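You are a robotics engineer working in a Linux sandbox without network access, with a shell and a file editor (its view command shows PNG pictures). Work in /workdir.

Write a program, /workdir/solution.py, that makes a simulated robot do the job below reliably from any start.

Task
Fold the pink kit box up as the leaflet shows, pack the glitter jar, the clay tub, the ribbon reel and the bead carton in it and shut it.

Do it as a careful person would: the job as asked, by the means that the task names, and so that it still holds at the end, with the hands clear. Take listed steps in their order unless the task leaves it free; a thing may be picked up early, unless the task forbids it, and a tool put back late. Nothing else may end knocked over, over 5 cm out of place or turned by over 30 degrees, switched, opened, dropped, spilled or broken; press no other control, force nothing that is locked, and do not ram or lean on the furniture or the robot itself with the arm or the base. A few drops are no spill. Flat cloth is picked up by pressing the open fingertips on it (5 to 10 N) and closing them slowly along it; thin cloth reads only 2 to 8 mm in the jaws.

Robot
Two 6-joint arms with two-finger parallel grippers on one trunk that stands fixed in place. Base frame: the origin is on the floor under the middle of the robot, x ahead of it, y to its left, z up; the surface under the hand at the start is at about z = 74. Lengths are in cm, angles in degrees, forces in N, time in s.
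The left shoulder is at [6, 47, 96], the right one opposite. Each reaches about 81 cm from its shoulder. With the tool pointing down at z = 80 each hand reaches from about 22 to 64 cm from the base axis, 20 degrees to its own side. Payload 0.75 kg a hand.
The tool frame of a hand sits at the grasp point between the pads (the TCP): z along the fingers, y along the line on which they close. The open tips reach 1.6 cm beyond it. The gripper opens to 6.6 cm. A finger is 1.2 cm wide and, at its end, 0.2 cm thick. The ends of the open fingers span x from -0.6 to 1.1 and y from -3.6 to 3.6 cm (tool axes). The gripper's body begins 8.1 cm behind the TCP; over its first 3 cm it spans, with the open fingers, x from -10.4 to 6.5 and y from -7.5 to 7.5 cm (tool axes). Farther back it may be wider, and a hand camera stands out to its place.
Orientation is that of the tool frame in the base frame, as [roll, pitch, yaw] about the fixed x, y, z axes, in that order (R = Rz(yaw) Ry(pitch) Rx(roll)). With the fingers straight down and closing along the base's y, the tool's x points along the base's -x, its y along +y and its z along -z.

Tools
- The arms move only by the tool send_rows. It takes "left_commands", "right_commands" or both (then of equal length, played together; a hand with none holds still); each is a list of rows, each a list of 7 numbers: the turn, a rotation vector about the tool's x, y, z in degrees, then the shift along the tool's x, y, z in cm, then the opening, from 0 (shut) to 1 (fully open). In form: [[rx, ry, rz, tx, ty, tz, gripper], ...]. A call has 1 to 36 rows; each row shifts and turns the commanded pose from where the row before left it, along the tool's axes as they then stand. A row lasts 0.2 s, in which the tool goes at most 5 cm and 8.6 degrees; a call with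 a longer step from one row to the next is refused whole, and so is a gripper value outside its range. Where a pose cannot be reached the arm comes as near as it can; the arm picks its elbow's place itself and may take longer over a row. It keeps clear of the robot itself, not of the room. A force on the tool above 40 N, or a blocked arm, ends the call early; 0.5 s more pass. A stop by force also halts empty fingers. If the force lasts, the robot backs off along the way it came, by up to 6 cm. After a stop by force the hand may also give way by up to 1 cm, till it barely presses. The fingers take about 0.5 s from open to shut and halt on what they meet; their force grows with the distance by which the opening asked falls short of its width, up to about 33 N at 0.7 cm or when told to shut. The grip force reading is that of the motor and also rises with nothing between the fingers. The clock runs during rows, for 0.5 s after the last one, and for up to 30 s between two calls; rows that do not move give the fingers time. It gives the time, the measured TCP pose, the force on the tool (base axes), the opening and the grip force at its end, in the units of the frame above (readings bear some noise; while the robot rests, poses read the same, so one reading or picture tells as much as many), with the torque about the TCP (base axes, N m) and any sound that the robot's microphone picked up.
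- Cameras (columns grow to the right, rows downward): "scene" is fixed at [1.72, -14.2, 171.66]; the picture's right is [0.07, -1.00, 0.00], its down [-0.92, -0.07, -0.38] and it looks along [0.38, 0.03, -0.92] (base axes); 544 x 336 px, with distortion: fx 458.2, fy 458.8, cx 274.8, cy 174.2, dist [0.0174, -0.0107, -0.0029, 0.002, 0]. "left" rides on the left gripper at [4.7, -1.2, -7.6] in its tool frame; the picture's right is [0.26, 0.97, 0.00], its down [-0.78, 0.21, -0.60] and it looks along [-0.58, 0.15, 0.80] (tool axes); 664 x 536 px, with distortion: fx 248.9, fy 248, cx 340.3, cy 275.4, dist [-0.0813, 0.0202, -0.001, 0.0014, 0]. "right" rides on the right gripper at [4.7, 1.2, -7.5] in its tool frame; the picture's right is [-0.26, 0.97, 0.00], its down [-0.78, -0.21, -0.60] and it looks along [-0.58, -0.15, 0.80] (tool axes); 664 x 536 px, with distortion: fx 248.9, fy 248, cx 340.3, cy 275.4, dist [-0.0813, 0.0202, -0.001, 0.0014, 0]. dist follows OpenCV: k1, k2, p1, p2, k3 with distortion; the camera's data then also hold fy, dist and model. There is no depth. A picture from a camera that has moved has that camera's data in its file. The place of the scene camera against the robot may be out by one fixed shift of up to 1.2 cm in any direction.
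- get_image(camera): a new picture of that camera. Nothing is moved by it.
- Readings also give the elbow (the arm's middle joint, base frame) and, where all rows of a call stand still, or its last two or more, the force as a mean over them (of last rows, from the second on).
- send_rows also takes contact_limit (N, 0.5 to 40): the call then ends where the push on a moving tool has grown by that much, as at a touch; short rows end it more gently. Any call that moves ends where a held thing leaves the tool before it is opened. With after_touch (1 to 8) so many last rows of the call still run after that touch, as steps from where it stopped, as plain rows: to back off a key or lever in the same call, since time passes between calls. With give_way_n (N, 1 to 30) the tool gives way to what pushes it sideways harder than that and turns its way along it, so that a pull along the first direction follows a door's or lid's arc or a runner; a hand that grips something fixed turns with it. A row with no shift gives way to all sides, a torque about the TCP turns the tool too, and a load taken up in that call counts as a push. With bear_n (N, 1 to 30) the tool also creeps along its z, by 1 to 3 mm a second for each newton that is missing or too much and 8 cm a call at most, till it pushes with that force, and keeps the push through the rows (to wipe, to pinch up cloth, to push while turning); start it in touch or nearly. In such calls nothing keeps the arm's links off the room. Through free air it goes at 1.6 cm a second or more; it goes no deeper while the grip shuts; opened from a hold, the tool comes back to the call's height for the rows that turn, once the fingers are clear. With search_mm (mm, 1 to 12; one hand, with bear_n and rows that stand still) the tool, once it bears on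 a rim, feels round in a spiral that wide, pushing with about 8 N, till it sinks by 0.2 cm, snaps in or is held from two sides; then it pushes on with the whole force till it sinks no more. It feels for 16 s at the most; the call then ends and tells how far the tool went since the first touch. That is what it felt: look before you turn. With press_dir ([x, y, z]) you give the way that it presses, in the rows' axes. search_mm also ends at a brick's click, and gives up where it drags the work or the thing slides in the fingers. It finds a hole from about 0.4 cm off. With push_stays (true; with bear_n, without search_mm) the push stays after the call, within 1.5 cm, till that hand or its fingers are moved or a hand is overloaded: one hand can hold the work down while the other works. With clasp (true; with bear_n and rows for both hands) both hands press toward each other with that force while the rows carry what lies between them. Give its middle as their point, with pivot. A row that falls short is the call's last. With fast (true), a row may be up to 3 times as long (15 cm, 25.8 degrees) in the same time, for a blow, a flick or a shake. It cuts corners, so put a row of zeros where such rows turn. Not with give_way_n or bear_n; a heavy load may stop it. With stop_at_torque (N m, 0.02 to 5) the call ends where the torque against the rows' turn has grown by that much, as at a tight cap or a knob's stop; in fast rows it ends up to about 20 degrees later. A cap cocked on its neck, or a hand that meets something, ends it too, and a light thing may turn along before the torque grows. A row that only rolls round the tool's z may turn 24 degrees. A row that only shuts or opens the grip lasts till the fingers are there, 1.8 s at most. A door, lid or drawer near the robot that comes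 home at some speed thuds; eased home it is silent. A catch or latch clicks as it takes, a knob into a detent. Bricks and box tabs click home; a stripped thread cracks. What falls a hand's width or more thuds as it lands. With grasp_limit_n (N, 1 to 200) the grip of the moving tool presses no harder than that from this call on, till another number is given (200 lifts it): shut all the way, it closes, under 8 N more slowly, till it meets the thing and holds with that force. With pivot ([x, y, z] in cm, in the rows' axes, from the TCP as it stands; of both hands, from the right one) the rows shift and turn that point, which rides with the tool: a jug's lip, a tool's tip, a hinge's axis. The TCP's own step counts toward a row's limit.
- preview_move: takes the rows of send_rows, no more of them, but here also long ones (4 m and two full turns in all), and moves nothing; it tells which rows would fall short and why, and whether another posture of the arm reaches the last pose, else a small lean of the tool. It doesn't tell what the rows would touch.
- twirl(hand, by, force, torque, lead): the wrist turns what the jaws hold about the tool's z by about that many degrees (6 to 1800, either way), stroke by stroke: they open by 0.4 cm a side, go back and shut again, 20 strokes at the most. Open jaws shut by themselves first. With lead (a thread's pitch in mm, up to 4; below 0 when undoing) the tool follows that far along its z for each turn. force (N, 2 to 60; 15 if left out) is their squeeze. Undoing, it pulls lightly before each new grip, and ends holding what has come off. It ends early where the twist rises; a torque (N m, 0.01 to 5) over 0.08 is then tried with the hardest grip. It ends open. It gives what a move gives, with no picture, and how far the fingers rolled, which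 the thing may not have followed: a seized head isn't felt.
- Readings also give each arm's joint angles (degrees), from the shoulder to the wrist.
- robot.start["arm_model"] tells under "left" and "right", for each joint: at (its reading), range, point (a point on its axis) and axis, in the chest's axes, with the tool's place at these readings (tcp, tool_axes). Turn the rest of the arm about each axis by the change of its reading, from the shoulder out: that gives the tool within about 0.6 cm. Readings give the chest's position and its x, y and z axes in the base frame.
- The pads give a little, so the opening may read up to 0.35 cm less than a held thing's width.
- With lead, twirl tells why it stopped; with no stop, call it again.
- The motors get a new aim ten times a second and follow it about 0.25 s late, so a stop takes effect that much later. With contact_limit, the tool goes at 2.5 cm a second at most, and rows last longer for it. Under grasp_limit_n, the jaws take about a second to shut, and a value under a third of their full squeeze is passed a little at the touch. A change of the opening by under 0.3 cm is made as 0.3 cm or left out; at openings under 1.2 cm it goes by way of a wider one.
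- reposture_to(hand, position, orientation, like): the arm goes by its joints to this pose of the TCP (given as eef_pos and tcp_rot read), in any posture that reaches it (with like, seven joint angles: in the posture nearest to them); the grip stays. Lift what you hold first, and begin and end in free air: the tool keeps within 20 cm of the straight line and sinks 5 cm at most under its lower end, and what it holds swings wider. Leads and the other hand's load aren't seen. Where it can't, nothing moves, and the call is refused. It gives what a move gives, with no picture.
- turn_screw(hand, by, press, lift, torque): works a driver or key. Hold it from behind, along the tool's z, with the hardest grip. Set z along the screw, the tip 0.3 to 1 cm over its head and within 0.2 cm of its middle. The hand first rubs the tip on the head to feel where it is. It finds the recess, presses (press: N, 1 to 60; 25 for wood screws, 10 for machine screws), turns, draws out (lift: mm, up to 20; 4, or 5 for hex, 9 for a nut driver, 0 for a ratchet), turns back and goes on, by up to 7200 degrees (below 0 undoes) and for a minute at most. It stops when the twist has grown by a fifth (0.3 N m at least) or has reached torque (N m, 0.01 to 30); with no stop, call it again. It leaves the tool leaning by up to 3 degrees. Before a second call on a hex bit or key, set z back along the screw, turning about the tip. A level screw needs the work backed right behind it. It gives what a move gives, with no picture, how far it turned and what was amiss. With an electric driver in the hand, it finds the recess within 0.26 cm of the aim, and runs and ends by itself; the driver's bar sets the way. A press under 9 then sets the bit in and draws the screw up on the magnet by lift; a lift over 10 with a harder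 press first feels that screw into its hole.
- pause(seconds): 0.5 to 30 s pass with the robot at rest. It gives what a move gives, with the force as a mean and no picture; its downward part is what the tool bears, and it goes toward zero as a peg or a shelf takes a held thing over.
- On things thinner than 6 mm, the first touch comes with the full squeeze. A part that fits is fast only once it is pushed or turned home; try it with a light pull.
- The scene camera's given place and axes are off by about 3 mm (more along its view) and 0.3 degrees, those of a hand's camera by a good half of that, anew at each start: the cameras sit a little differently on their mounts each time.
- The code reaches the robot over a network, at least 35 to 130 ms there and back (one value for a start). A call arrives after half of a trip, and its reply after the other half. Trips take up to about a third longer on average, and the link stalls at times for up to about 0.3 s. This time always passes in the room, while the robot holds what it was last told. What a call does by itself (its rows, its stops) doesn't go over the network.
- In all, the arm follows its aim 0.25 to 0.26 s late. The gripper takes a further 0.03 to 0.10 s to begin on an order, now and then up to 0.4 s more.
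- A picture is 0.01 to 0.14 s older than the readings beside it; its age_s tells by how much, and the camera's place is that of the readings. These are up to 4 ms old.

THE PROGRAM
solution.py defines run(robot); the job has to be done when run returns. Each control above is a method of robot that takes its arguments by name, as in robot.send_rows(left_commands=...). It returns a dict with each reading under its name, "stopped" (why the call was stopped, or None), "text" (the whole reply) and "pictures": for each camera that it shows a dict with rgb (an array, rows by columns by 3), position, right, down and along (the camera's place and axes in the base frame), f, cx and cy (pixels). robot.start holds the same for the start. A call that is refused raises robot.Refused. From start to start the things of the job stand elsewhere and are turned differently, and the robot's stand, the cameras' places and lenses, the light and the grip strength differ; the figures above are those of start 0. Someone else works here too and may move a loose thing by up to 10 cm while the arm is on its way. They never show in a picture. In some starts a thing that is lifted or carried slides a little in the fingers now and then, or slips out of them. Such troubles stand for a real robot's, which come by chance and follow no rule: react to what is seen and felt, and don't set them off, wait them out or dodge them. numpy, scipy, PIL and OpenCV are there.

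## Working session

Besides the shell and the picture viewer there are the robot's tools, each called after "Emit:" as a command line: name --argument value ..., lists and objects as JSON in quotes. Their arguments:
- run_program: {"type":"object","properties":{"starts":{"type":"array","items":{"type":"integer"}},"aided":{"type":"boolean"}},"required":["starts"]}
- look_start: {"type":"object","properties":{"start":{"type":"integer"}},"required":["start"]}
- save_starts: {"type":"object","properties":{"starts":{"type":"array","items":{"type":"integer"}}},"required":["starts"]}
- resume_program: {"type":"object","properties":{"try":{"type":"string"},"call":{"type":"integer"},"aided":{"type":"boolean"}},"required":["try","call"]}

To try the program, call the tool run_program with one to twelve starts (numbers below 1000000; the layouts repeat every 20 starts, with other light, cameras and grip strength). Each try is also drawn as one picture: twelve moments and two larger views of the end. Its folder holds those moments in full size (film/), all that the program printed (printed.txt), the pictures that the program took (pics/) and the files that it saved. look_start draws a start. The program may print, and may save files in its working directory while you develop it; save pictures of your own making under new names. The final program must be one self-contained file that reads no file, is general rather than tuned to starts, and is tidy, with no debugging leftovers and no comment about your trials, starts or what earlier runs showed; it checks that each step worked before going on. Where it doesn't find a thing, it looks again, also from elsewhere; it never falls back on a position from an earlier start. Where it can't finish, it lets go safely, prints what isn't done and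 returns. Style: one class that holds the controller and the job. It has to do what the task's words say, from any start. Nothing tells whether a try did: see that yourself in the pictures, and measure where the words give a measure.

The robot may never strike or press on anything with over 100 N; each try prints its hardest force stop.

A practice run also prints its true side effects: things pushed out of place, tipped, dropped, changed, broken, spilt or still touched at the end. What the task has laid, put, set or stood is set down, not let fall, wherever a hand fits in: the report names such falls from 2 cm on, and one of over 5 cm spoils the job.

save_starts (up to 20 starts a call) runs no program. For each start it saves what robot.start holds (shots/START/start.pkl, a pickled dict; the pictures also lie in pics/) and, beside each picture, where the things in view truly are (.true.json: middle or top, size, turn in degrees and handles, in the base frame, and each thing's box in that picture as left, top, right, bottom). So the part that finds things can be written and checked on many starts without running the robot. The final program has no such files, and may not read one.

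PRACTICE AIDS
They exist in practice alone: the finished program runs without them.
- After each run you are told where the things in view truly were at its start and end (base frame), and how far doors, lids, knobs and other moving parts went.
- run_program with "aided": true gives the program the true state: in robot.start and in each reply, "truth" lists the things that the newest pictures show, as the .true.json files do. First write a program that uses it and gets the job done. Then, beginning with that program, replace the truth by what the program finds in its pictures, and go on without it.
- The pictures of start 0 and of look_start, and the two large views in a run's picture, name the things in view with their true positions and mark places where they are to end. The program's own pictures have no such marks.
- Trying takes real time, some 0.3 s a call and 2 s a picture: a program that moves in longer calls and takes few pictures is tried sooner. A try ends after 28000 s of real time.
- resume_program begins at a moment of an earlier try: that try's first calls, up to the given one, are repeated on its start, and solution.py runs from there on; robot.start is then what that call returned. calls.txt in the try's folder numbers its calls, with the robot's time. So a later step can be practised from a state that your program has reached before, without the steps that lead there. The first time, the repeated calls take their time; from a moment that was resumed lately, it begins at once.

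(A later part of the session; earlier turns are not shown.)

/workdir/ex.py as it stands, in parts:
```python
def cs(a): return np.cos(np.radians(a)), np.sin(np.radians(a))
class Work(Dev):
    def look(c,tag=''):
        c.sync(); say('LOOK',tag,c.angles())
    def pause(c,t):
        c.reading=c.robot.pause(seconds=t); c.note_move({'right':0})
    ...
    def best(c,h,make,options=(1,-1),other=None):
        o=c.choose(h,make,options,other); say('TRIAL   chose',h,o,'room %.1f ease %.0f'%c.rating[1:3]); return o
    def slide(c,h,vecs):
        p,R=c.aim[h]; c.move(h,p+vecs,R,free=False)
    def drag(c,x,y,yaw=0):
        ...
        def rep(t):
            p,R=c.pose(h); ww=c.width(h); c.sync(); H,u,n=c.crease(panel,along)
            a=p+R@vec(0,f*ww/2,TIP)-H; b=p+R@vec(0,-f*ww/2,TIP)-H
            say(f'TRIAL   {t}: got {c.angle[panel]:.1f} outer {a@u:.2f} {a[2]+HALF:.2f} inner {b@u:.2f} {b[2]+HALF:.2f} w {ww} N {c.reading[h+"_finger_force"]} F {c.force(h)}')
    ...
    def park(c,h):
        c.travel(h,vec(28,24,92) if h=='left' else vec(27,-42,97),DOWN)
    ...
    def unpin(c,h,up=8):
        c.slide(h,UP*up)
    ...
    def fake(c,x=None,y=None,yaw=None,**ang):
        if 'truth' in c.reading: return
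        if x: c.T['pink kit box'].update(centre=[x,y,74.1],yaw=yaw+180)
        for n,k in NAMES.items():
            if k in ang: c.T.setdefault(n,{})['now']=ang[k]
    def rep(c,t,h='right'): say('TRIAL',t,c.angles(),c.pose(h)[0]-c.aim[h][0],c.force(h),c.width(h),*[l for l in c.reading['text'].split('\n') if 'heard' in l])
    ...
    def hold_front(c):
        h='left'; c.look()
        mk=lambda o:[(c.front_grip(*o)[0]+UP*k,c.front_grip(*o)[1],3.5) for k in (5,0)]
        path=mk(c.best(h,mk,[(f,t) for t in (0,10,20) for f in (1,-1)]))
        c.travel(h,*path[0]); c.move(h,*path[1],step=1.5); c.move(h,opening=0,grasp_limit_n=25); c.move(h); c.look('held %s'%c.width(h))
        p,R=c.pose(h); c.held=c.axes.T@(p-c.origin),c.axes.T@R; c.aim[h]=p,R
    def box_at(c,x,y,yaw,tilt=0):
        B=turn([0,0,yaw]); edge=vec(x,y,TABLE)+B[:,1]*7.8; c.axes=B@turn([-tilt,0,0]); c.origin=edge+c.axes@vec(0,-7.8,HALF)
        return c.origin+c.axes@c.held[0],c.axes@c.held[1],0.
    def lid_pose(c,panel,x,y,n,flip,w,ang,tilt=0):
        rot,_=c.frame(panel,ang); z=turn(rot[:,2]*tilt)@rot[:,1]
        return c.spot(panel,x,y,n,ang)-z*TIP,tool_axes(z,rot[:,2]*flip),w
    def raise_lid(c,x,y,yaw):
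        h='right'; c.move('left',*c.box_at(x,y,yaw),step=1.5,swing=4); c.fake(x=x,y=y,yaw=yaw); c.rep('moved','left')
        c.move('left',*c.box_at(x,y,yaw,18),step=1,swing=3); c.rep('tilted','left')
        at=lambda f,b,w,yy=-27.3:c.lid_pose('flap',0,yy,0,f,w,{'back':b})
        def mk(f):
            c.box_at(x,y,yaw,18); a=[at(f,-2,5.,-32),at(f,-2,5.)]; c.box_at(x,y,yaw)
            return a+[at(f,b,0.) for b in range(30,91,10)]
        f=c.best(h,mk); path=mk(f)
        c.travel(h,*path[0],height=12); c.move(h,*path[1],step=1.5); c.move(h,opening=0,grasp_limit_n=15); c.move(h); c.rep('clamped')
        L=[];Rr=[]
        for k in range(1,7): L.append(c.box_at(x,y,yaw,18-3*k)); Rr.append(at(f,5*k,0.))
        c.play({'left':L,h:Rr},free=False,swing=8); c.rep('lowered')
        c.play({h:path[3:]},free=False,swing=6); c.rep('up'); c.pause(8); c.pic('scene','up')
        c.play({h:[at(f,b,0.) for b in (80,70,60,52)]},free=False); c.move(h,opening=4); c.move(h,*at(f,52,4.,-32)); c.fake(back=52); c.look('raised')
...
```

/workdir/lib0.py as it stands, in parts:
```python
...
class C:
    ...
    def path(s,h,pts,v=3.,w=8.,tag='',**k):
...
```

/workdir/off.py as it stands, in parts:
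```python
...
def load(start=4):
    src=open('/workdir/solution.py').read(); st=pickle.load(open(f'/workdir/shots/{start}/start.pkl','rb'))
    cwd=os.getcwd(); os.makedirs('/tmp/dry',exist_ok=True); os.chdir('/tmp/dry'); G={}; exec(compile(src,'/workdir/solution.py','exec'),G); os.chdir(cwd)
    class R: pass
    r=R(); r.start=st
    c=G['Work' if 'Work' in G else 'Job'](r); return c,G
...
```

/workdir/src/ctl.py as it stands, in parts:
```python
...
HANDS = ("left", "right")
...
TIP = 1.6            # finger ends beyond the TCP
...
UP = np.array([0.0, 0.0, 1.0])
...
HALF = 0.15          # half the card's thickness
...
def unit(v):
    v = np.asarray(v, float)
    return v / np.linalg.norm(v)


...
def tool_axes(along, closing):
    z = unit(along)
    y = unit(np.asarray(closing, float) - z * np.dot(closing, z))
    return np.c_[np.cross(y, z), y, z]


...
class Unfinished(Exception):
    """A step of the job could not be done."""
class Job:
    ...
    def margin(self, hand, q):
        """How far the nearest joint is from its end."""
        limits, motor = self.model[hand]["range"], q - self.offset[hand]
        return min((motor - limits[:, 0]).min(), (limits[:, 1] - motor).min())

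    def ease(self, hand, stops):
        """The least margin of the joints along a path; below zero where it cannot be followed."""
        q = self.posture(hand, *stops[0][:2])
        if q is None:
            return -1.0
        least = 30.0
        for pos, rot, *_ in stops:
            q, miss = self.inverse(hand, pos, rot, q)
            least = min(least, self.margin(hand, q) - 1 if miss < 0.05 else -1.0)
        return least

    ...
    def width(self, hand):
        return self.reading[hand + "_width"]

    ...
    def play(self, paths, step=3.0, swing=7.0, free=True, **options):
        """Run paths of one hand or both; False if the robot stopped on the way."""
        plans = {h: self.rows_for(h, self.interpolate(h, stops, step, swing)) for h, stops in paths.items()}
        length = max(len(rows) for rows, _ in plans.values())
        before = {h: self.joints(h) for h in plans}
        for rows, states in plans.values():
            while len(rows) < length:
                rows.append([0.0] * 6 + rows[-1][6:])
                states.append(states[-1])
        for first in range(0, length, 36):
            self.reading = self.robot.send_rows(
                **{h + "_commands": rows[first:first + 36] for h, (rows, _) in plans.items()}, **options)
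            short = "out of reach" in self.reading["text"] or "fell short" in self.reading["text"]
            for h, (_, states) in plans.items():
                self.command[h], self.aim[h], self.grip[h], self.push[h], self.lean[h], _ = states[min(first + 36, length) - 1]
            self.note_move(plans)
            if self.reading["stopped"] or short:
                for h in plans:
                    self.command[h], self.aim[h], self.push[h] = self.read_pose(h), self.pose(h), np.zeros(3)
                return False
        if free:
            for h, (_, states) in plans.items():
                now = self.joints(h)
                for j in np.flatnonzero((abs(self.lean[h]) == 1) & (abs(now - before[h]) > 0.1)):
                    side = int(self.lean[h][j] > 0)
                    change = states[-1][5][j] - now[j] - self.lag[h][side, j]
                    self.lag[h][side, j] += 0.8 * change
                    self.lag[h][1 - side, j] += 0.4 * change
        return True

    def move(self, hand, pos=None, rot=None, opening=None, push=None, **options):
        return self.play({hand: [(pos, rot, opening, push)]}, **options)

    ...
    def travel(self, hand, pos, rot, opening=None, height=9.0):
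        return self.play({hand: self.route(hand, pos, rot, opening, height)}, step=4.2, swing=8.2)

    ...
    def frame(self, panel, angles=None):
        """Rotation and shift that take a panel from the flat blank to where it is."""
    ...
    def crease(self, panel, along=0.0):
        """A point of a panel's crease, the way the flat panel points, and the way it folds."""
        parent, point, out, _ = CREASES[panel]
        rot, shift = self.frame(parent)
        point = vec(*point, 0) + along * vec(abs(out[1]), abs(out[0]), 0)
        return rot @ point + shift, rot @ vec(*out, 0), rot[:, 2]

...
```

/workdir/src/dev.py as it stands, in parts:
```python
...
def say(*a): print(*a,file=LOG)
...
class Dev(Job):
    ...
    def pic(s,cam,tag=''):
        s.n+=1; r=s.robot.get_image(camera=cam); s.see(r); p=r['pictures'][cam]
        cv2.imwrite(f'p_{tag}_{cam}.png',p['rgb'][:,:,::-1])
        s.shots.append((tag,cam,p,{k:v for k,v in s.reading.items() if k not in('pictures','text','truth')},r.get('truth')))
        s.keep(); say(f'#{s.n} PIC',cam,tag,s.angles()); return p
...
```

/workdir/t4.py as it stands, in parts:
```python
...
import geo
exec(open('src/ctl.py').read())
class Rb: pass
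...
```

View /workdir/v/a.png

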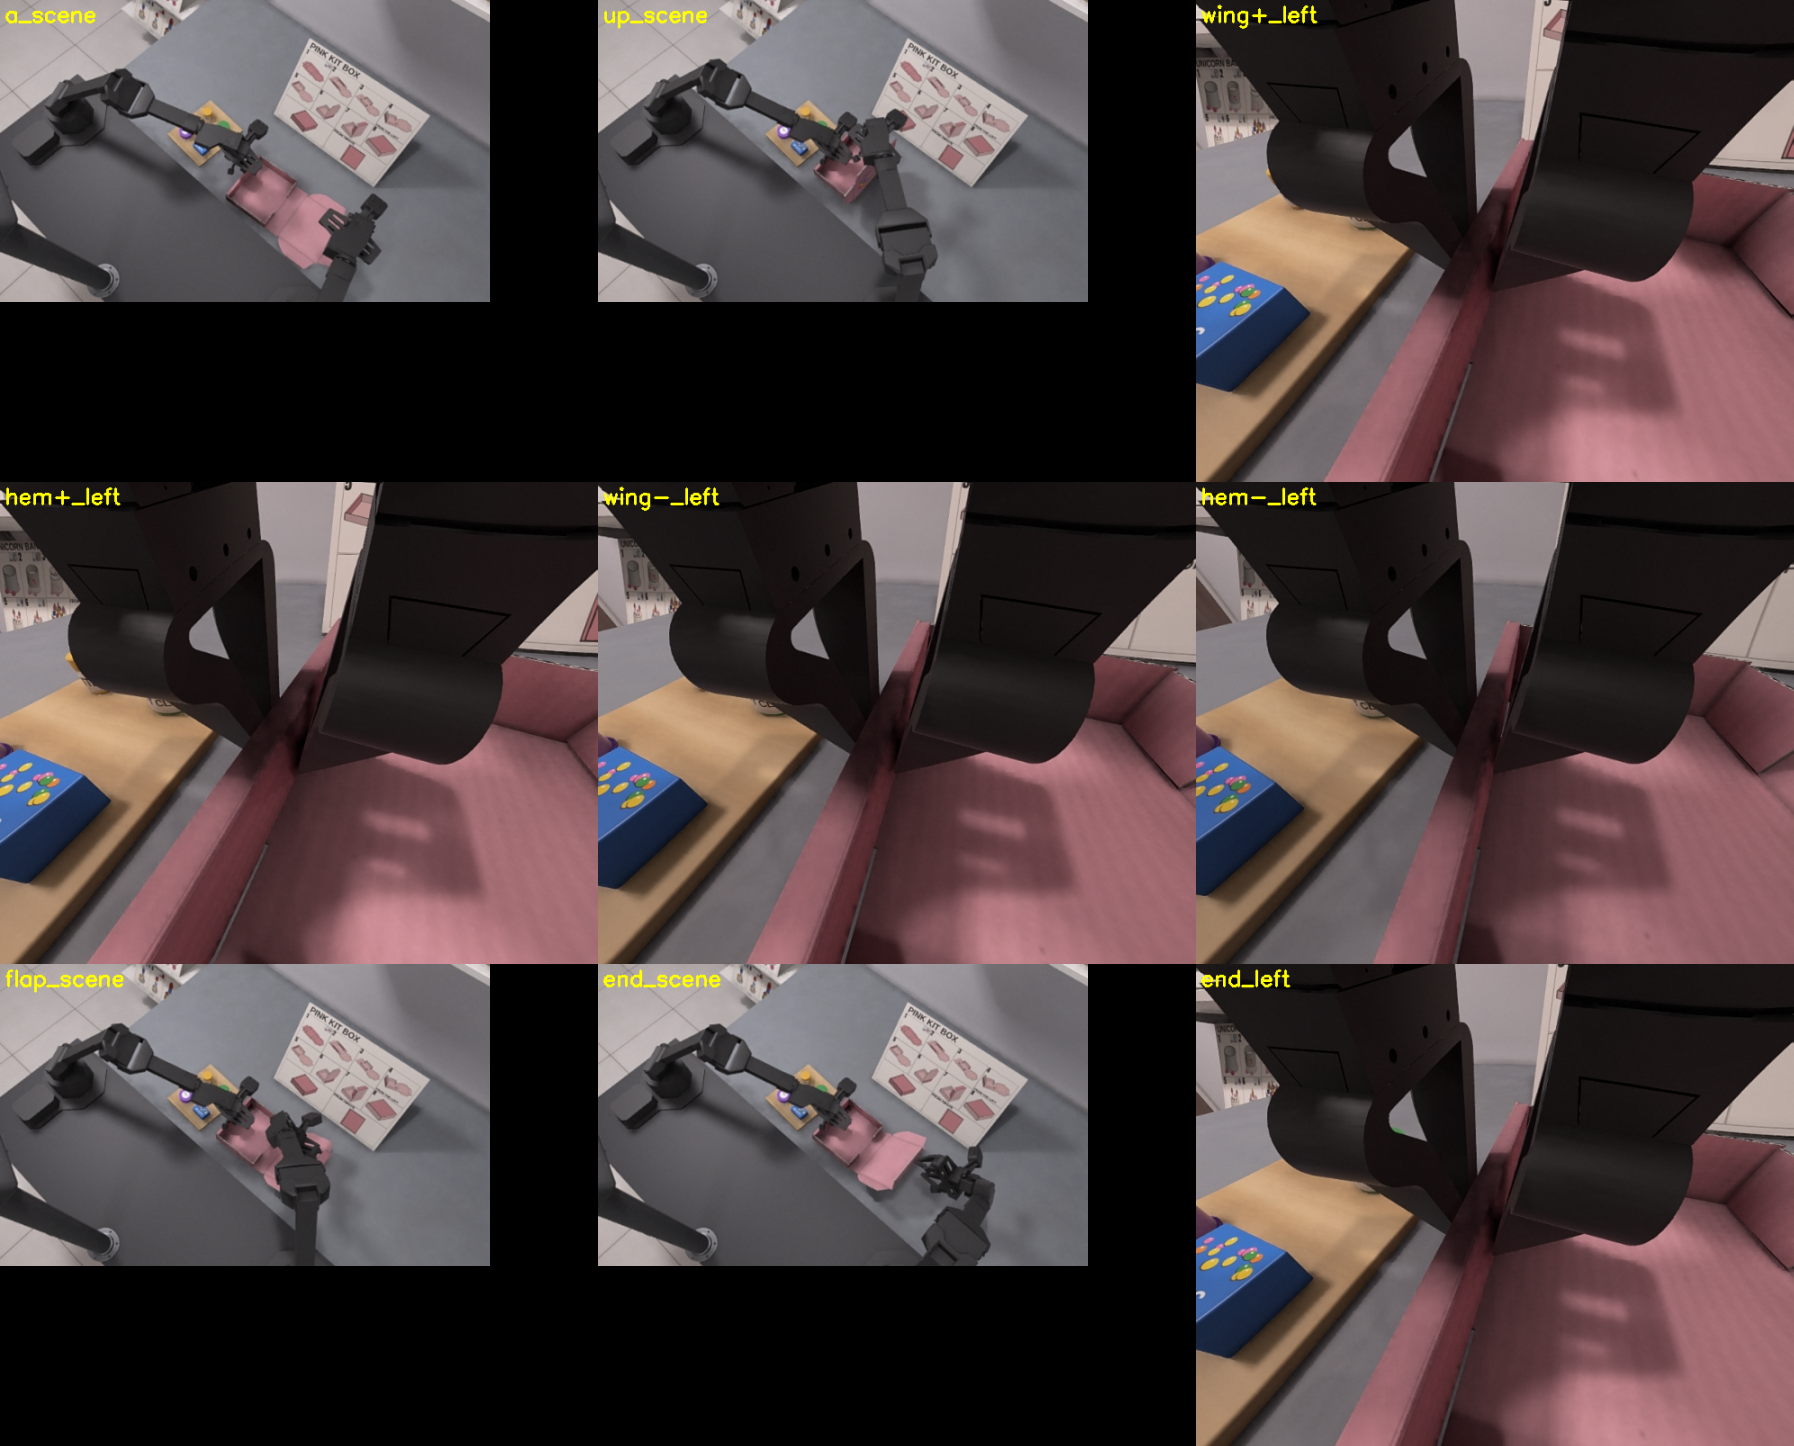

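```bash
cd /workdir; grep -n '^#22[2-9]\|^#23[0-7]' runs/032*/log.txt | cut -c1-200; python3 - <<'E'
import pickle,glob,numpy as np
np.set_printoptions(precision=2,suppress=True,linewidth=200)
S=pickle.load(open(glob.glob('runs/032*/states.pkl')[0],'rb'))
for n in (222,225,226,228,230,297): print(n,S[n]['lag']['left'].ravel(),S[n]['lag']['right'].ravel())
E
```

```text
1:#222 t=432.1 r at [ 30.95 -18.82  81.88] err [0.27 0.09 0.22] [-0.1 -0.  -0.5] F [2.7, 1.3, -2.8] w 0.0 21.2 
3:#223 t=435.5 r at [ 26.89 -42.03  97.05] err [-0.11 -0.03  0.05] [ 1.3 -0.8 -0.7] F [0.1, -0.1, -3.5] w 0.0 21.5 
5:#224 PIC scene a RS=89 RFE=90? FW=90 IW=100 WT=79 RBE=89 LS=89 LFE=90? RW=4? LBE=88 | box [30.4, -13.4, 74.1] yaw 5.0 tilt 0
8:#225 t=437.8 l at [29.64 -6.2  82.15] err [-0.12 -0.09 -0.3 ] [-0.1  1.  10. ] F [-0.1, -1.4, 2.2] w 3.47 0.0 
10:#226 t=439.6 l at [33.27 -4.58 77.8 ] err [3.5  1.53 0.35] [ 4.6 -9.4 -4.3] F [1.0, -1.6, 1.9] w 3.47 0.4 
12:#227 t=441.1 l at [29.59 -6.15 77.11] err [-0.17 -0.04 -0.34] [ 0.1  0.3 10.8] F [-1.5, 2.6, 0.9] w 0.84 21.0 
14:#228 t=442.3 l at [32.99 -4.88 77.7 ] err [3.23 1.23 0.25] [ 4.6 -9.2 -6.4] F [2.0, -6.0, 1.8] w 0.87 24.5 
17:#229 t=444.0 l at [33.44  2.16 77.14] err [ 0.35  0.84 -0.56] [ 1.7 -1.6 -0.7] F [4.3, -7.5, -0.5] w 0.9 24.6 
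20:#230 t=446.1 l at [32.09  2.44 77.25] err [-1.   -0.04 -0.42] [-1.1  3.5  2.1] F [3.1, -5.8, -3.9] w 0.84 23.3 
24:#231 t=449.3 r at [ 33.27 -37.38  85.92] err [ 0.27  0.43 -0.11] [0.5 0.2 0.8] F [-2.5, 0.0, 2.9] w 4.98 0.2 
26:#232 t=450.7 r at [ 32.84 -32.92  84.79] err [-0.16  0.36  0.04] [ 0.1 -0.1  0.6] F [0.4, -1.5, 1.4] w 4.98 0.0 
28:#233 t=452.1 r at [ 32.92 -33.27  84.63] err [-0.08  0.01 -0.12] [-0.2  0.7 -0.1] F [-0.6, -0.1, 0.5] w 2.58 0.1 
30:#234 t=453.0 r at [ 32.88 -33.25  84.77] err [-0.12  0.03  0.02] [0.3 0.5 0. ] F [-1.0, 0.2, -2.1] w 0.98 0.0 
33:#235 t=454.9 l at [33.63  1.55 78.38] err [0.54 0.23 0.69] [ 0.3 -2.1  1.9] F [-3.5, 8.8, 1.3] w 0.84 23.8 
34:#235 t=454.9 r at [ 33.16 -32.36  84.6 ] err [ 0.16 -0.29 -0.15] [ 0.1 -0.3 -0.3] F [3.2, -2.1, -3.8] w 0.22 16.7 
37:#236 t=457.8 r at [ 33.48 -14.25  95.7 ] err [ 0.48 -0.57  0.3 ] [-0.3 -0.9  0.1] F [-2.9, -5.4, -1.0] w 0.22 17.1 
40:#237 t=466.4 r at [ 33.55 -14.16  95.79] err [ 0.55 -0.48  0.39] [-0.4 -1.   0.2] F [-2.0, -3.7, -1.0] w 0.22 16.8 
222 [ -0.16  -0.42   0.1  -10.3   -0.64  -1.55   0.04   0.39   0.88   1.47   0.33  10.12] [-0.43 -1.16 -0.15 -0.25 -0.67 -0.15 -0.49  0.11  0.43 -0.06 -0.21  0.17]
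225 [ -0.16  -0.42   0.1  -10.3   -0.64  -1.55   0.04   0.39   0.88   1.47   0.33  10.12] [-0.04 -0.33 -0.7  -1.13 -0.38  0.1   0.3   0.52  0.16 -0.5   0.35  0.67]
226 [ -0.16  -0.68   0.38 -10.71  -0.88  -1.55   0.04  -0.13   1.43   0.65   0.21  10.12] [-0.04 -0.33 -0.7  -1.13 -0.38  0.1   0.3   0.52  0.16 -0.5   0.35  0.67]
228 [ -0.19  -0.7    0.43 -10.84  -1.    -4.47  -0.01  -0.17   1.54   0.4    0.15   2.22] [-0.04 -0.33 -0.7  -1.13 -0.38  0.1   0.3   0.52  0.16 -0.5   0.35  0.67]
230 [-0.24 -1.22  0.28 -0.31 -0.57 -1.52 -0.04 -0.43  1.25  5.66  0.36  3.69] [-0.04 -0.33 -0.7  -1.13 -0.38  0.1   0.3   0.52  0.16 -0.5   0.35  0.67]
297 [-0.12 -1.32  0.04 -2.39 -0.66 -0.38  0.02 -0.48  0.76  1.51  0.32  4.26] [ 0.38 -0.84 -0.78  0.09 -0.85 -0.18  0.31  0.31 -0.03  0.58  0.09  0.5 ]
```

```bash
cd /workdir; python3 - <<'E'
import pickle,glob,numpy as np
np.set_printoptions(precision=2,suppress=True,linewidth=200)
last=None
for r in ('025','026','028','029','030','031'):
    S=pickle.load(open(glob.glob(f'runs/{r}*/states.pkl')[0],'rb'))
    for n in sorted(S):
        l=S[n]['lag']['left']
        if last is None or abs(l-last).max()>0.8: print(r,n,l.ravel(),S[n]['aim']['left'][0])
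        last=l
E
grep -h '^#1[0-9][0-9] t=[0-9.]* l' runs/028*/log.txt runs/029*/log.txt | cut -c1-150 | head -24; python3 -c "
import pickle
s=pickle.load(open('shots/4/start.pkl','rb'));print(s['arm_model']['left']['range'])"
```

```text
025 1 [-0.1  -1.   -0.45 -0.25 -0.3  -0.2   0.1   0.4   0.5   0.25  0.3   0.2 ] [30. 25. 95.]
029 178 [-0.19 -0.36 -0.42  1.2  -1.49 -3.06  0.07  0.51  0.56  3.14 -0.1  -1.23] [30.   -3.77 76.49]
029 179 [ -0.22  -0.47   0.06 -13.03  -0.97   4.     0.01   0.28   0.8   -3.97   0.16  12.89] [30.   -3.77 75.89]
029 197 [ -0.23  -0.46   0.1  -10.85  -0.73  -0.42   0.     0.32   0.88   0.38   0.28  10.68] [30.18  5.44 77.07]
030 196 [ -0.22  -0.47   0.06 -13.03  -0.97   4.     0.01   0.28   0.8   -3.97   0.16  12.89] [30.18  5.44 83.07]
030 197 [ -0.16  -0.44   0.1  -10.95  -0.69  -0.17   0.04   0.35   0.88   0.19   0.3   10.8 ] [30.18  5.44 77.07]
030 198 [ -0.16  -0.42   0.1  -10.3   -0.64  -1.55   0.04   0.39   0.88   1.47   0.33  10.12] [30.36 -4.56 82.97]
#121 t=216.8 l at [29.93 -0.3  78.66] err [-0.1   0.01 -0.21] [0.3 0.3 0.1] F [0.0, -1.0, 2.7] w 0.0 25.6 
#122 t=217.8 l at [29.96 -0.22 76.4 ] err [-0.07  0.09 -0.07] [ 0.4  0.1 -0.3] F [-0.6, 1.6, 2.2] w 0.0 25.6 
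#123 t=218.8 l at [29.97 -0.21 75.99] err [-0.07  0.1   0.12] [ 0.5 -0.1 -0.3] F [-1.3, 1.3, 14.2] w 0.0 25.9 
#142 t=276.5 l at [29.94 -0.37 83.41] err [-0.09 -0.06 -0.46] [0.5 0.4 0.4] F [0.0, -0.5, -3.0] w 0.0 26.5 
#143 t=283.9 l at [42.84 -0.66 78.87] err [ 0.18 -0.08 -0.01] [-0.1 -0.2  0.6] F [-0.1, 1.1, 1.8] w 0.0 25.7 
#144 t=284.9 l at [42.66 -0.7  76.32] err [-0.01 -0.11 -0.16] [-0.1  0.3 -0.2] F [-5.2, 4.5, 2.3] w 0.0 25.7 
#145 t=285.9 l at [42.72 -0.74 76.22] err [ 0.05 -0.15  0.34] [ 0.8 -1.9 -1.4] F [-1.7, 1.9, 19.6] w 0.0 25.3 
#164 t=341.6 l at [42.78 -0.68 83.31] err [ 0.12 -0.1  -0.57] [ 0.8  0.2 -0.3] F [0.4, -0.9, -2.8] w 0.0 25.7 
#165 t=347.0 l at [27.85 23.89 92.26] err [-0.15 -0.11  0.26] [-0.2 -0.4 -0.5] F [2.7, -3.5, -2.3] w 0.0 25.8 
#177 t=365.2 l at [30.2  -3.73 79.4 ] err [0.21 0.05 0.51] [ 0.1 -0.2  0.2] F [-0.9, 4.0, 2.4] w 0.0 26.0 
#178 t=366.2 l at [30.15 -4.23 76.69] err [ 0.15 -0.46  0.2 ] [-0.9 -0.4  0.1] F [-1.7, 4.5, 1.8] w 0.0 25.6 
#179 t=367.2 l at [30.02 -3.95 76.1 ] err [ 0.03 -0.18  0.21] [0.1 0.1 0. ] F [1.3, -4.2, 17.1] w 0.0 25.6 
#189 t=384.6 l at [28.43  0.61 83.48] err [ 0.36  0.31 -0.77] [ 1.5 -0.4  0.7] F [2.8, -4.7, -4.0] w 0.0 25.9 
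#196 t=398.4 l at [30.81  5.7  83.14] err [0.62 0.26 0.07] [ 0.7 -1.4  1.2] F [0.3, 0.6, 1.3] w 1.51 0.1 
#197 t=399.8 l at [30.27  5.54 77.07] err [ 0.09  0.1  -0.01] [-0.1 -0.2  0.1] F [1.3, -1.2, 2.3] w 1.51 0.0 
#198 t=402.0 l at [30.87  1.97 80.61] err [ 0.61  0.66 -0.24] [ 2.3 -2.5  1.2] F [-4.7, 8.9, 4.0] w 1.43 0.2 
#199 t=404.3 l at [31.78 -3.7  82.94] err [ 1.43  0.86 -0.02] [ 2.  -3.7  3.5] F [-3.4, 7.5, 1.9] w 1.48 0.0 
[[-175.0, 175.0], [-104.0, 70.0], [0.0, 0.0], [2.0, 178.0], [-175.0, 175.0], [-105.0, 126.0], [-175.0, 175.0]]
```

```bash
cd /workdir; python3 - <<'E'
import pickle,glob,numpy as np
np.set_printoptions(precision=2,suppress=True,linewidth=200)
m,mv=pickle.load(open(glob.glob('runs/029*/moves.pkl')[0],'rb'))
for h,cmd,aim,push,L in mv:
    if h=='left': print(L['clock'],L['left_joint angles'],aim[0],push)
E
```

```text
365.2 [64.7, 37.4, 0.0, 99.3, -3.3, 3.8, 47.5] [30.   -3.77 78.89] [0. 0. 0.]
366.2 [65.0, 41.8, 0.0, 98.3, -6.0, -0.4, 50.6] [30.   -3.77 76.49] [0. 0. 0.]
367.2 [65.0, 42.2, 0.0, 98.3, -8.2, 0.2, 52.7] [30.   -3.77 75.89] [  0.   0. -14.]
384.6 [64.8, 25.9, 0.0, 110.3, -12.9, 5.6, 57.0] [28.07  0.3  84.25] [0. 0. 0.]
398.4 [58.5, 23.5, 0.0, 109.4, 3.9, 20.9, 58.7] [30.18  5.44 83.07] [0. 0. 0.]
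399.8 [58.4, 31.9, 0.0, 110.5, 16.6, 12.0, 45.5] [30.18  5.44 77.07] [0. 0. 0.]
402.0 [61.8, 31.5, 0.0, 100.9, -4.6, 22.3, 68.7] [30.26  1.31 80.84] [ 0.03 -1.58  1.23]
404.3 [64.9, 36.9, 0.0, 85.3, -9.9, 32.1, 77.3] [30.36 -4.56 82.97] [ 0.03 -2.    0.  ]
405.7 [68.2, 42.6, 0.0, 73.0, -14.5, 45.8, 81.9] [30.38 -5.93 82.85] [ 0.11 -6.06 -3.5 ]
407.6 [69.8, 50.5, 0.0, 59.0, -17.9, 60.3, 83.7] [30.4  -6.88 81.85] [ 0.06 -3.5  -6.06]
409.9 [71.1, 61.0, 0.0, 39.6, -20.5, 77.8, 71.2] [30.41 -7.36 80.49] [ 0. -0. -7.]
411.4 [68.7, 61.8, 0.0, 38.0, -12.3, 77.3, 82.6] [30.41 -7.64 79.07] [ 0.    0.   -6.06]
412.6 [69.0, 60.3, 0.0, 41.5, -13.6, 73.6, 77.6] [30.41 -7.29 77.99] [ 0.   0.  -3.5]
413.6 [69.1, 58.1, 0.0, 45.9, -14.2, 70.5, 77.7] [30.39 -6.6  77.54] [ 0.  0. -0.]
414.3 [68.3, 58.2, 0.0, 45.6, -11.9, 70.8, 75.0] [30.39 -6.6  77.54] [0. 0. 0.]
416.8 [68.1, 58.3, 0.0, 45.4, -11.6, 71.1, 73.2] [30.39 -6.6  77.54] [0. 0. 0.]
418.0 [68.8, 56.6, 0.0, 42.8, -10.9, 79.8, 71.8] [30.39 -6.6  84.54] [0. 0. 0.]
```

```bash
cd /workdir; python3 - <<'E'
import re
s=open('src/ctl.py').read()
s=s.replace("""                for j in np.flatnonzero((abs(self.lean[h]) == 1) & (abs(now - before[h]) > 0.1)):
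                    side = int(self.lean[h][j] > 0)
                    change = states[-1][5][j] - now[j] - self.lag[h][side, j]
""","""                if abs(now[4]) < 15:
                    continue
                for j in np.flatnonzero((abs(self.lean[h]) == 1) & (abs(now - before[h]) > 0.1)):
                    side = int(self.lean[h][j] > 0)
                    change = np.clip(states[-1][5][j] - now[j] - self.lag[h][side, j], -0.6, 0.6)
""")
s=s.replace("least = min(least, self.margin(hand, q) - 1 if miss < 0.05 else -1.0)","least = min(least, min(self.margin(hand, q) - 1, max(0.5, abs(q[4]) / 2 - 4)) if miss < 0.05 else -1.0)")
open('src/ctl.py','w').write(s)
s=open('ex.py').read()
s=s.replace("""say('TRIAL   chose',h,o,'room %.1f ease %.0f'%c.rating[1:3]); return o""","""say('TRIAL   chose',h,o,'room %.1f ease %.0f'%c.rating[1:3])
        if c.rating[1]<-1: raise Unfinished('no room')
        return o""")
s=s.replace("""        if 'truth' in c.reading: return
        if x: c.T""","""        if x and 'truth' not in c.reading: c.T""")
s=s.replace("if k in ang: c.T.setdefault(n,{})['now']=ang[k]","if k in ang and n not in c.fresh: c.T.setdefault(n,{})['now']=ang[k]")
i=s.index('    def raise_lid')
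s=s[:i]+'''    def shut(c,h,lim=30):
        c.move(h,opening=0,grasp_limit_n=lim,free=False)
        for _ in range(3):
            w=c.width(h)
            if w<.3: break
            c.move(h,free=False)
            if w-c.width(h)<.05: break
    def raise_lid(c,x,y,yaw):
        h='right'; c.move('left',*c.box_at(x,y,yaw),step=1.5,swing=4,free=False); c.fake(x=x,y=y,yaw=yaw); c.rep('moved','left')
        c.move('left',*c.box_at(x,y,yaw,18),step=1,swing=3,free=False); c.rep('tilted','left')
        at=lambda f,b,w,yy=-27.3:c.lid_pose('flap',0,yy,0,f,w,{'back':b,'lid':np.interp(b,[0,30],[0,12])*(w==0)})
        def mk(f):
            c.box_at(x,y,yaw,18); a=[at(f,-2,5.,-32),at(f,-2,5.)]; c.box_at(x,y,yaw)
            return a+[at(f,b,0.) for b in range(30,91,10)]
        f=c.best(h,mk); path=mk(f)
        c.travel(h,*path[0],height=12); c.move(h,*path[1],step=1.5); c.shut(h); c.rep('clamped')
        L=[];Rr=[]
        for k in range(1,7): L.append(c.box_at(x,y,yaw,18-3*k)); Rr.append(at(f,5*k,0.))
        c.play({'left':L,h:Rr},free=False,swing=8); c.rep('lowered')
        c.play({h:path[3:]},free=False,swing=6); c.rep('up'); c.pause(10); c.pic('scene','up')
        c.play({h:[at(f,b,0.) for b in (80,70,60)]+[at(f,50,0.01)]},free=False); c.move(h,opening=4); c.move(h,*at(f,50,4.,-32)); c.fake(back=50,lid=0); c.look('raised')
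    def fold_wing(c,s,top=115,hold=5):
        h='right'; c.look(); sg=1 if s=='+' else -1; P='wing'+s; b0=c.angle['back']; a0=c.angle[P]
        at=lambda f,a,w,y=-22.6:c.lid_pose(P,sg*10.7,y,0,f,w,{P:a},sg*25*min(1,a/100)**2)
        mk=lambda f:[at(f,a0,5.,-27),at(f,a0,5.)]+[at(f,a,0.) for a in np.linspace(a0,top,9)]
        f=c.best(h,mk); path=mk(f)
        c.travel(h,*path[0],height=21); c.move(h,*path[1],step=1.5); c.shut(h); c.rep('clamped')
        c.play({h:path[3:7]},free=False); c.rep('roll'); c.play({h:path[7:]},free=False); c.rep('roll'); c.pause(hold); c.pic('scene','wing'+s)
        c.play({h:[at(f,a,0.) for a in (95,80,65)]},free=False); c.move(h,opening=1.6); c.move(h,*at(f,65,1.6,-31)); c.fake(**{P:60}); c.look('wing')
    def fold_flap(c,top=125,hold=30,low=22):
        h='right'; c.look(); b0=c.angle['back']
        at=lambda f,a,b,w,y=-27.8:c.lid_pose('flap',0,y,0,f,w,{'flap':a,'back':b})
        mk=lambda f:[at(f,0,b0,5.,-32.5),at(f,0,b0,5.)]+[at(f,top*k,b0+(low-b0)*min(1,k*1.3),0.) for k in np.linspace(0,1,9)]
        f=c.best(h,mk); path=mk(f)
        c.travel(h,*path[0],height=21); c.move(h,*path[1],step=1.5); c.shut(h); c.rep('clamped')
        c.play({h:path[3:7]},free=False); c.rep('swing'); c.play({h:path[7:]},free=False); c.rep('swing'); c.pause(hold); c.pic('scene','flap')
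        c.play({h:[at(f,a,b,0.) for a,b in ((100,low+8),(85,low+16),(72,b0))]},free=False); c.move(h,opening=2.5); c.move(h,*at(f,72,b0,2.5,-32.5)); c.fake(flap=70); c.look('flap')
    def hem_pose(c,panel,f,a,back=0,extra=0,lift=6,r=2.6,out=0):
        keep=c.angle['back']; c.angle['back']+=lift
        H,u,n=c.crease(panel,0 if panel=='flap' else -1.5); along=c.frame('lid')[0][:,1]; c.angle['back']=keep
        co,si=cs(a/2); b=n*co-u*si; e=u*co+n*si; w=2*(r*co+HALF*si)+extra; mid=H+b*(r*si-back)
        if panel=='flap': z=b
        else: z=unit(along+b*.25*co); mid=mid-b*.7*co-along*out
        return mid-z*TIP,tool_axes(z,e*f),min(w,6.5)
    def hem(c,panel,top=165,hold=10):
        h='right'; c.look(); a0=c.angle[panel]; at=lambda *a,**k:c.hem_pose(panel,*a,**k)
        mk=lambda f:[at(f,a0,6,.6,out=2),at(f,a0,0,.3)]+[at(f,a) for a in np.linspace(a0,top,9)[1:]]
        f=c.best(h,mk); path=mk(f)
        c.travel(h,*path[0],height=21); c.move(h,*path[1],step=1.5,free=False,grasp_limit_n=20); c.rep('hem')
        for k in range(2,10,2): c.play({h:path[k:k+2]},step=1,swing=4,free=False); c.rep('hem')
        c.pause(hold); c.pic('scene','hem'+panel); c.rep('held')
        c.play({h:[at(f,130,0,.3,lift=3),at(f,100,0,.8,lift=0),at(f,100,5,1,lift=0,out=2)]},free=False); c.fake(**{panel:100}); c.look('hemmed')
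'''
open('ex.py','w').write(s)
E
cat > e.py <<'E'
FROM=('031',221)
def exp(c):
    for h in HANDS: c.lag[h]=np.array([[-0.1, -1.0, -0.45, -0.25, -0.3, -0.2], [0.1, 0.4, 0.5, 0.25, 0.3, 0.2]])
    c.unpin('right',6); c.park('right'); c.hold_front(); c.raise_lid(37,-6,0)
    for s in '+-': c.fold_wing(s); c.hem('wing'+s)
    c.fold_flap(); c.hem('flap'); c.pic('scene','end')
E
./mk; python3 dry2.py | tail -3; grep chose log.txt
```

```text
TRIAL   chose right 1 room 4.5 ease 21
TRIAL   chose right 1 room 5.0 ease 20
dry okgrep: log.txt: No such file or directory
```

Emit:
resume_program --try "031_start4" --call 221 --aided true

```text
start 4: the program crashed; ended at 496 s after 28 calls; force stops 0; side effects: kit box front is still touched; kit box inner is still touched; picture: runs/033_start4/film.png
truly, at the start (base frame, cm): pink kit box middle [35.5, -13.9, 74.1], turned -180.0 degrees; glitter jar middle [39.1, 19.3, 76.5], turned -94.0 degrees; pink kit box inside top [35.5, -14.1, 74.3], turned -180.0 degrees; clay tub middle [38.5, 11.3, 76.4], turned -94.0 degrees; ribbon reel middle [29.1, 20.0, 75.9], turned -94.0 degrees; bead carton middle [28.5, 12.1, 76.0], turned -94.0 degrees; kit goods board middle [33.8, 15.7, 74.4], turned -94.0 degrees; pink kit box right side middle [24.6, -14.0, 74.1], turned to 0.0 degrees (shut 90.0, open 0.0); pink kit box right front ear middle [24.5, -3.8, 74.1], turned to -0.0 degrees (shut 90.0, open 0.0); pink kit box front wall middle [35.4, -4.0, 74.1], turned to -0.0 degrees (shut 90.0, open 0.0); pink kit box inner wall middle [35.4, 1.2, 74.1], turned to 0.0 degrees (shut 90.0, open 0.0); pink kit box wall top middle [35.4, -1.4, 74.1], turned to -0.0 degrees (shut 90.0, open 0.0); pink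 kit box right back ear middle [24.6, -23.8, 74.1], turned to 0.0 degrees (shut 90.0, open 0.0); pink kit box back wall middle [35.5, -23.8, 74.1], turned to -0.0 degrees (shut 90.0, open 0.0); pink kit box left side middle [46.4, -13.8, 74.1], turned to 0.0 degrees (shut 90.0, open 0.0); pink kit box left front ear middle [46.3, -3.6, 74.1], turned to -0.0 degrees (shut 90.0, open 0.0)
truly, at the end (base frame, cm): pink kit box middle [37.2, -6.2, 74.3], turned -180.0 degrees; glitter jar middle [39.1, 19.3, 76.5], turned -94.0 degrees; pink kit box inside top [37.2, -6.3, 74.5], turned -180.0 degrees; clay tub middle [38.5, 11.3, 76.4], turned -94.0 degrees; ribbon reel middle [29.1, 20.0, 75.9], turned -94.0 degrees; bead carton middle [28.5, 12.1, 76.0], turned -94.0 degrees; pink kit box inner wall middle [37.2, 0.8, 76.8], turned to 101.2 degrees (shut 90.0, open 0.0); pink kit box front wall middle [37.2, 1.5, 76.7], turned to 89.6 degrees (shut 90.0, open 0.0); pink kit box wall top middle [37.2, 1.1, 79.0], turned to 79.3 degrees (shut 90.0, open 0.0); pink kit box left side middle [45.9, -6.2, 76.7], turned to 88.7 degrees (shut 90.0, open 0.0); pink kit box right side middle [28.5, -6.2, 76.5], turned to 88.7 degrees (shut 90.0, open 0.0); pink kit box lid flap middle [37.1, -29.1, 88.2], turned to 1.2 degrees (shut 90.0, open 0.0); pink kit box left lid wing middle [46.1, -21.6, 83.6], turned to 64.8 degrees (shut 90.0, open 0.0); kit goods board middle [33.8, 15.7, 74.4], turned -94.0 degrees; pink kit box left back ear middle [43.4, -13.5, 76.7], turned to 89.6 degrees (shut 90.0, open 0.0); pink kit box right back ear middle [31.1, -13.6, 76.5], turned to 88.9 degrees (shut 90.0, open 0.0)
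truly, parts that move: pink kit box right side turns from 90 (shut) to 0 (open) degrees: 0 at the start, 0 to 88.7 on the way, 88.7 at the end; pink kit box right front ear turns from 90 (shut) to 0 (open) degrees: -0 at the start, -0 to -0 on the way, -0 at the end; pink kit box front wall turns from 90 (shut) to 0 (open) degrees: -0 at the start, -0 to 90.2 on the way, 89.6 at the end; pink kit box inner wall turns from 90 (shut) to 0 (open) degrees: 0 at the start, 0 to 101.2 on the way, 101.2 at the end; pink kit box wall top turns from 90 (shut) to 0 (open) degrees: -0 at the start, -0 to 79.3 on the way, 79.3 at the end; pink kit box right back ear turns from 90 (shut) to 0 (open) degrees: 0 at the start, 0 to 88.9 on the way, 88.9 at the end; pink kit box back wall turns from 90 (shut) to 0 (open) degrees: -0 at the start, -0.9 to 90.5 on the way, 90.5 at the end; pink kit box left side turns from 90 (shut) to 0 (open) degrees: 0 at the start, 0 to 88.7 on the way, 88.7 at the end
Traceback (most recent call last):
  File "solution.py", line 411, in run
    try: exp(c)
         ~~~^^^
  File "solution.py", line 660, in exp
    for s in '+-': c.fold_wing(s); c.hem('wing'+s)
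                                   ~~~~~^^^^^^^^^^
  File "solution.py", line 651, in hem
    f=c.best(h,mk); path=mk(f)
  File "solution.py", line 427, in best
    if c.rating[1]<-1: raise Unfinished('no room')
                       ^^^^^^^^^^^^^^^^^^^^^^^^^^^
<run_path>.Unfinished: no room
```

```bash
cd /workdir; cat > lf <<'E'
#!/bin/bash
/workdir/lg "$@" | sed -E "s/ (${HIDE:-[RL]BE})=-?[0-9]*\??//g; s/TRIAL //; s/ yaw / /" | cut -c1-170 | uniq -f1
E
HIDE='[RL][BF]E|[RL]S|FW|IW|WT' ./lf 033
```

```text
223 LOOK RW=4? [30.4 -13.4] 5.0
223 chose left (1 0) room 3.8 ease 7
227 LOOK held 0.84 RW=4? [30.5 -13.7] 5.0
228 moved RW=4? [37.0 -6.2] 0.0 [-0.04 -0.17 0.08] [6.1 -8.7 -2.1] 0.84
229 tilted RW=4? [36.9 -5.3 76.5] 0.0 tilt 18 [0.08 0.23 0.08] [4.2 -5.1 -3. ] 0.84
229 chose right 1 room 5.0 ease 22
232 clamped RW=4 [36.8 -5.4 76.7] 0.0 tilt 18 [-0.2 0.41 -0.07] [1.4 0.9 -0.3] 0.17
233 lowered FL=3 RW=4 LID=15 [37.4 -5.9 74.7] 0.0 tilt 1 [0.06 -0.12 -0.31] [-0.7 -2.3 -3.3] 0.17
234 up BW=90 RW=4 LID=11 [37.7 -5.8 74.6] 1.0 [0.24 0. 0.18] [-5.8 -6.7 -1.8] 0.17
239 LOOK raised BW=50? RW=4? [37.1 -6.3 74.5] 1.0
239 LOOK BW=50? RW=4? [37.1 -6.3 74.5] 1.0
239 chose right -1 room 2.0 ease 10
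242 clamped BW=50? RW=4? [37.1 -6.3 74.4] 1.0 tilt 1 [0.01 0.08 -0.02] [-1. 0.4 2.1] 0.17
243 roll BW=50? RW=4? LID=4 LW=55 [37.0 -6.4 74.4] 1.0 tilt 1 [0.08 -0.03 -0.08] [2.6 2.4 -2.3] 0.2
244 roll BW=50? RW=4? LID=7 LW=114 [37.0 -6.3 74.3] 0.0 tilt 1 [-0.08 0.14 0. ] [5.6 3.4 0.1] 0.2
249 LOOK wing BW=50? RW=4? LW=65 [37.2 -6.2 74.3] 0.0 tilt 1
249 LOOK BW=50? RW=4? LW=65 [37.2 -6.2 74.3] 0.0 tilt 1
249 chose right 1 room -1.5 ease 22
```

```bash
cd /workdir; cat >> ex.py <<'E'
    def shift_box(c,x,y,yaw):
        c.move('left',*c.box_at(x,y,yaw),step=1.5,swing=3,free=False); c.fake(x=x,y=y,yaw=yaw)
E
cat > e.py <<'E'
FROM=('033',249)
def exp(c):
    c.slide('right',UP*3); c.shift_box(35,-6,-8); c.hem('wing+'); c.slide('right',UP*3); c.shift_box(36,-6,10)
    c.fold_wing('-'); c.hem('wing-'); c.slide('right',UP*3); c.shift_box(35,-6,0)
    c.fold_flap(); c.hem('flap'); c.pic('scene','end')
E
./mk; python3 dry2.py | grep 'chose\|ok\|Unf'
```

```text
TRIAL   chose right 1 room 5.0 ease 17
TRIAL   chose right 1 room 5.0 ease 17
TRIAL   chose right -1 room 2.8 ease 17
TRIAL   chose right 1 room 5.0 ease 20
TRIAL   chose right 1 room 5.0 ease 20
dry ok
```

Emit:
resume_program --try "033_start4" --call 249 --aided true

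```text
start 4: the program crashed; ended at 623 s after 44 calls; force stops 0; side effects: kit box front is still touched; kit box inner is still touched; picture: runs/034_start4/film.png
truly, at the start (base frame, cm): pink kit box middle [35.5, -13.9, 74.1], turned -180.0 degrees; glitter jar middle [39.1, 19.3, 76.5], turned -94.0 degrees; pink kit box inside top [35.5, -14.1, 74.3], turned -180.0 degrees; clay tub middle [38.5, 11.3, 76.4], turned -94.0 degrees; ribbon reel middle [29.1, 20.0, 75.9], turned -94.0 degrees; bead carton middle [28.5, 12.1, 76.0], turned -94.0 degrees; kit goods board middle [33.8, 15.7, 74.4], turned -94.0 degrees; pink kit box right side middle [24.6, -14.0, 74.1], turned to 0.0 degrees (shut 90.0, open 0.0); pink kit box right front ear middle [24.5, -3.8, 74.1], turned to -0.0 degrees (shut 90.0, open 0.0); pink kit box front wall middle [35.4, -4.0, 74.1], turned to -0.0 degrees (shut 90.0, open 0.0); pink kit box inner wall middle [35.4, 1.2, 74.1], turned to 0.0 degrees (shut 90.0, open 0.0); pink kit box wall top middle [35.4, -1.4, 74.1], turned to -0.0 degrees (shut 90.0, open 0.0); pink kit box right back ear middle [24.6, -23.8, 74.1], turned to 0.0 degrees (shut 90.0, open 0.0); pink kit box back wall middle [35.5, -23.8, 74.1], turned to -0.0 degrees (shut 90.0, open 0.0); pink kit box left side middle [46.4, -13.8, 74.1], turned to 0.0 degrees (shut 90.0, open 0.0); pink kit box left front ear middle [46.3, -3.6, 74.1], turned to -0.0 degrees (shut 90.0, open 0.0)
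truly, at the end (base frame, cm): pink kit box middle [35.5, -6.1, 74.3], turned -178.0 degrees; glitter jar middle [39.1, 19.3, 76.5], turned -94.0 degrees; pink kit box inside top [35.5, -6.3, 74.5], turned -178.0 degrees; clay tub middle [38.5, 11.3, 76.4], turned -94.0 degrees; ribbon reel middle [29.1, 20.0, 75.9], turned -94.0 degrees; bead carton middle [28.5, 12.1, 76.0], turned -94.0 degrees; pink kit box inner wall middle [35.4, 0.9, 76.8], turned to 101.1 degrees (shut 90.0, open 0.0); pink kit box front wall middle [35.4, 1.5, 76.7], turned to 89.6 degrees (shut 90.0, open 0.0); pink kit box wall top middle [35.4, 1.1, 79.0], turned to 79.3 degrees (shut 90.0, open 0.0); pink kit box lid flap middle [36.2, -27.8, 87.7], turned to 71.2 degrees (shut 90.0, open 0.0); pink kit box left side middle [44.3, -5.9, 76.5], turned to 88.7 degrees (shut 90.0, open 0.0); pink kit box right side middle [26.9, -6.4, 76.6], turned to 88.7 degrees (shut 90.0, open 0.0); pink kit box lid middle [36.0, -22.9, 81.5], turned to -0.2 degrees (shut 90.0, open 0.0); pink kit box left lid wing middle [44.9, -21.9, 82.9], turned to 65.9 degrees (shut 90.0, open 0.0); pink kit box right lid wing middle [27.1, -22.3, 83.0], turned to 65.4 degrees (shut 90.0, open 0.0); kit goods board middle [33.8, 15.7, 74.4], turned -94.0 degrees
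truly, parts that move: pink kit box right side turns from 90 (shut) to 0 (open) degrees: 0 at the start, 0 to 88.7 on the way, 88.7 at the end; pink kit box right front ear turns from 90 (shut) to 0 (open) degrees: -0 at the start, -0 to -0 on the way, -0 at the end; pink kit box front wall turns from 90 (shut) to 0 (open) degrees: -0 at the start, -0 to 90.2 on the way, 89.6 at the end; pink kit box inner wall turns from 90 (shut) to 0 (open) degrees: 0 at the start, 0 to 101.2 on the way, 101.1 at the end; pink kit box wall top turns from 90 (shut) to 0 (open) degrees: -0 at the start, -0 to 79.3 on the way, 79.3 at the end; pink kit box right back ear turns from 90 (shut) to 0 (open) degrees: 0 at the start, 0 to 88.9 on the way, 88.9 at the end; pink kit box back wall turns from 90 (shut) to 0 (open) degrees: -0 at the start, -0.9 to 90.5 on the way, 24 at the end; pink kit box left side turns from 90 (shut) to 0 (open) degrees: 0 at the start, 0 to 88.7 on the way, 88.7 at the end
Traceback (most recent call last):
  File "solution.py", line 411, in run
    try: exp(c)
         ~~~^^^
  File "solution.py", line 662, in exp
    c.fold_flap(); c.hem('flap'); c.pic('scene','end')
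                   ~~~~~^^^^^^^^
  File "solution.py", line 651, in hem
    f=c.best(h,mk); path=mk(f)
  File "solution.py", line 427, in best
    if c.rating[1]<-1: raise Unfinished('no room')
                       ^^^^^^^^^^^^^^^^^^^^^^^^^^^
<run_path>.Unfinished: no room
```

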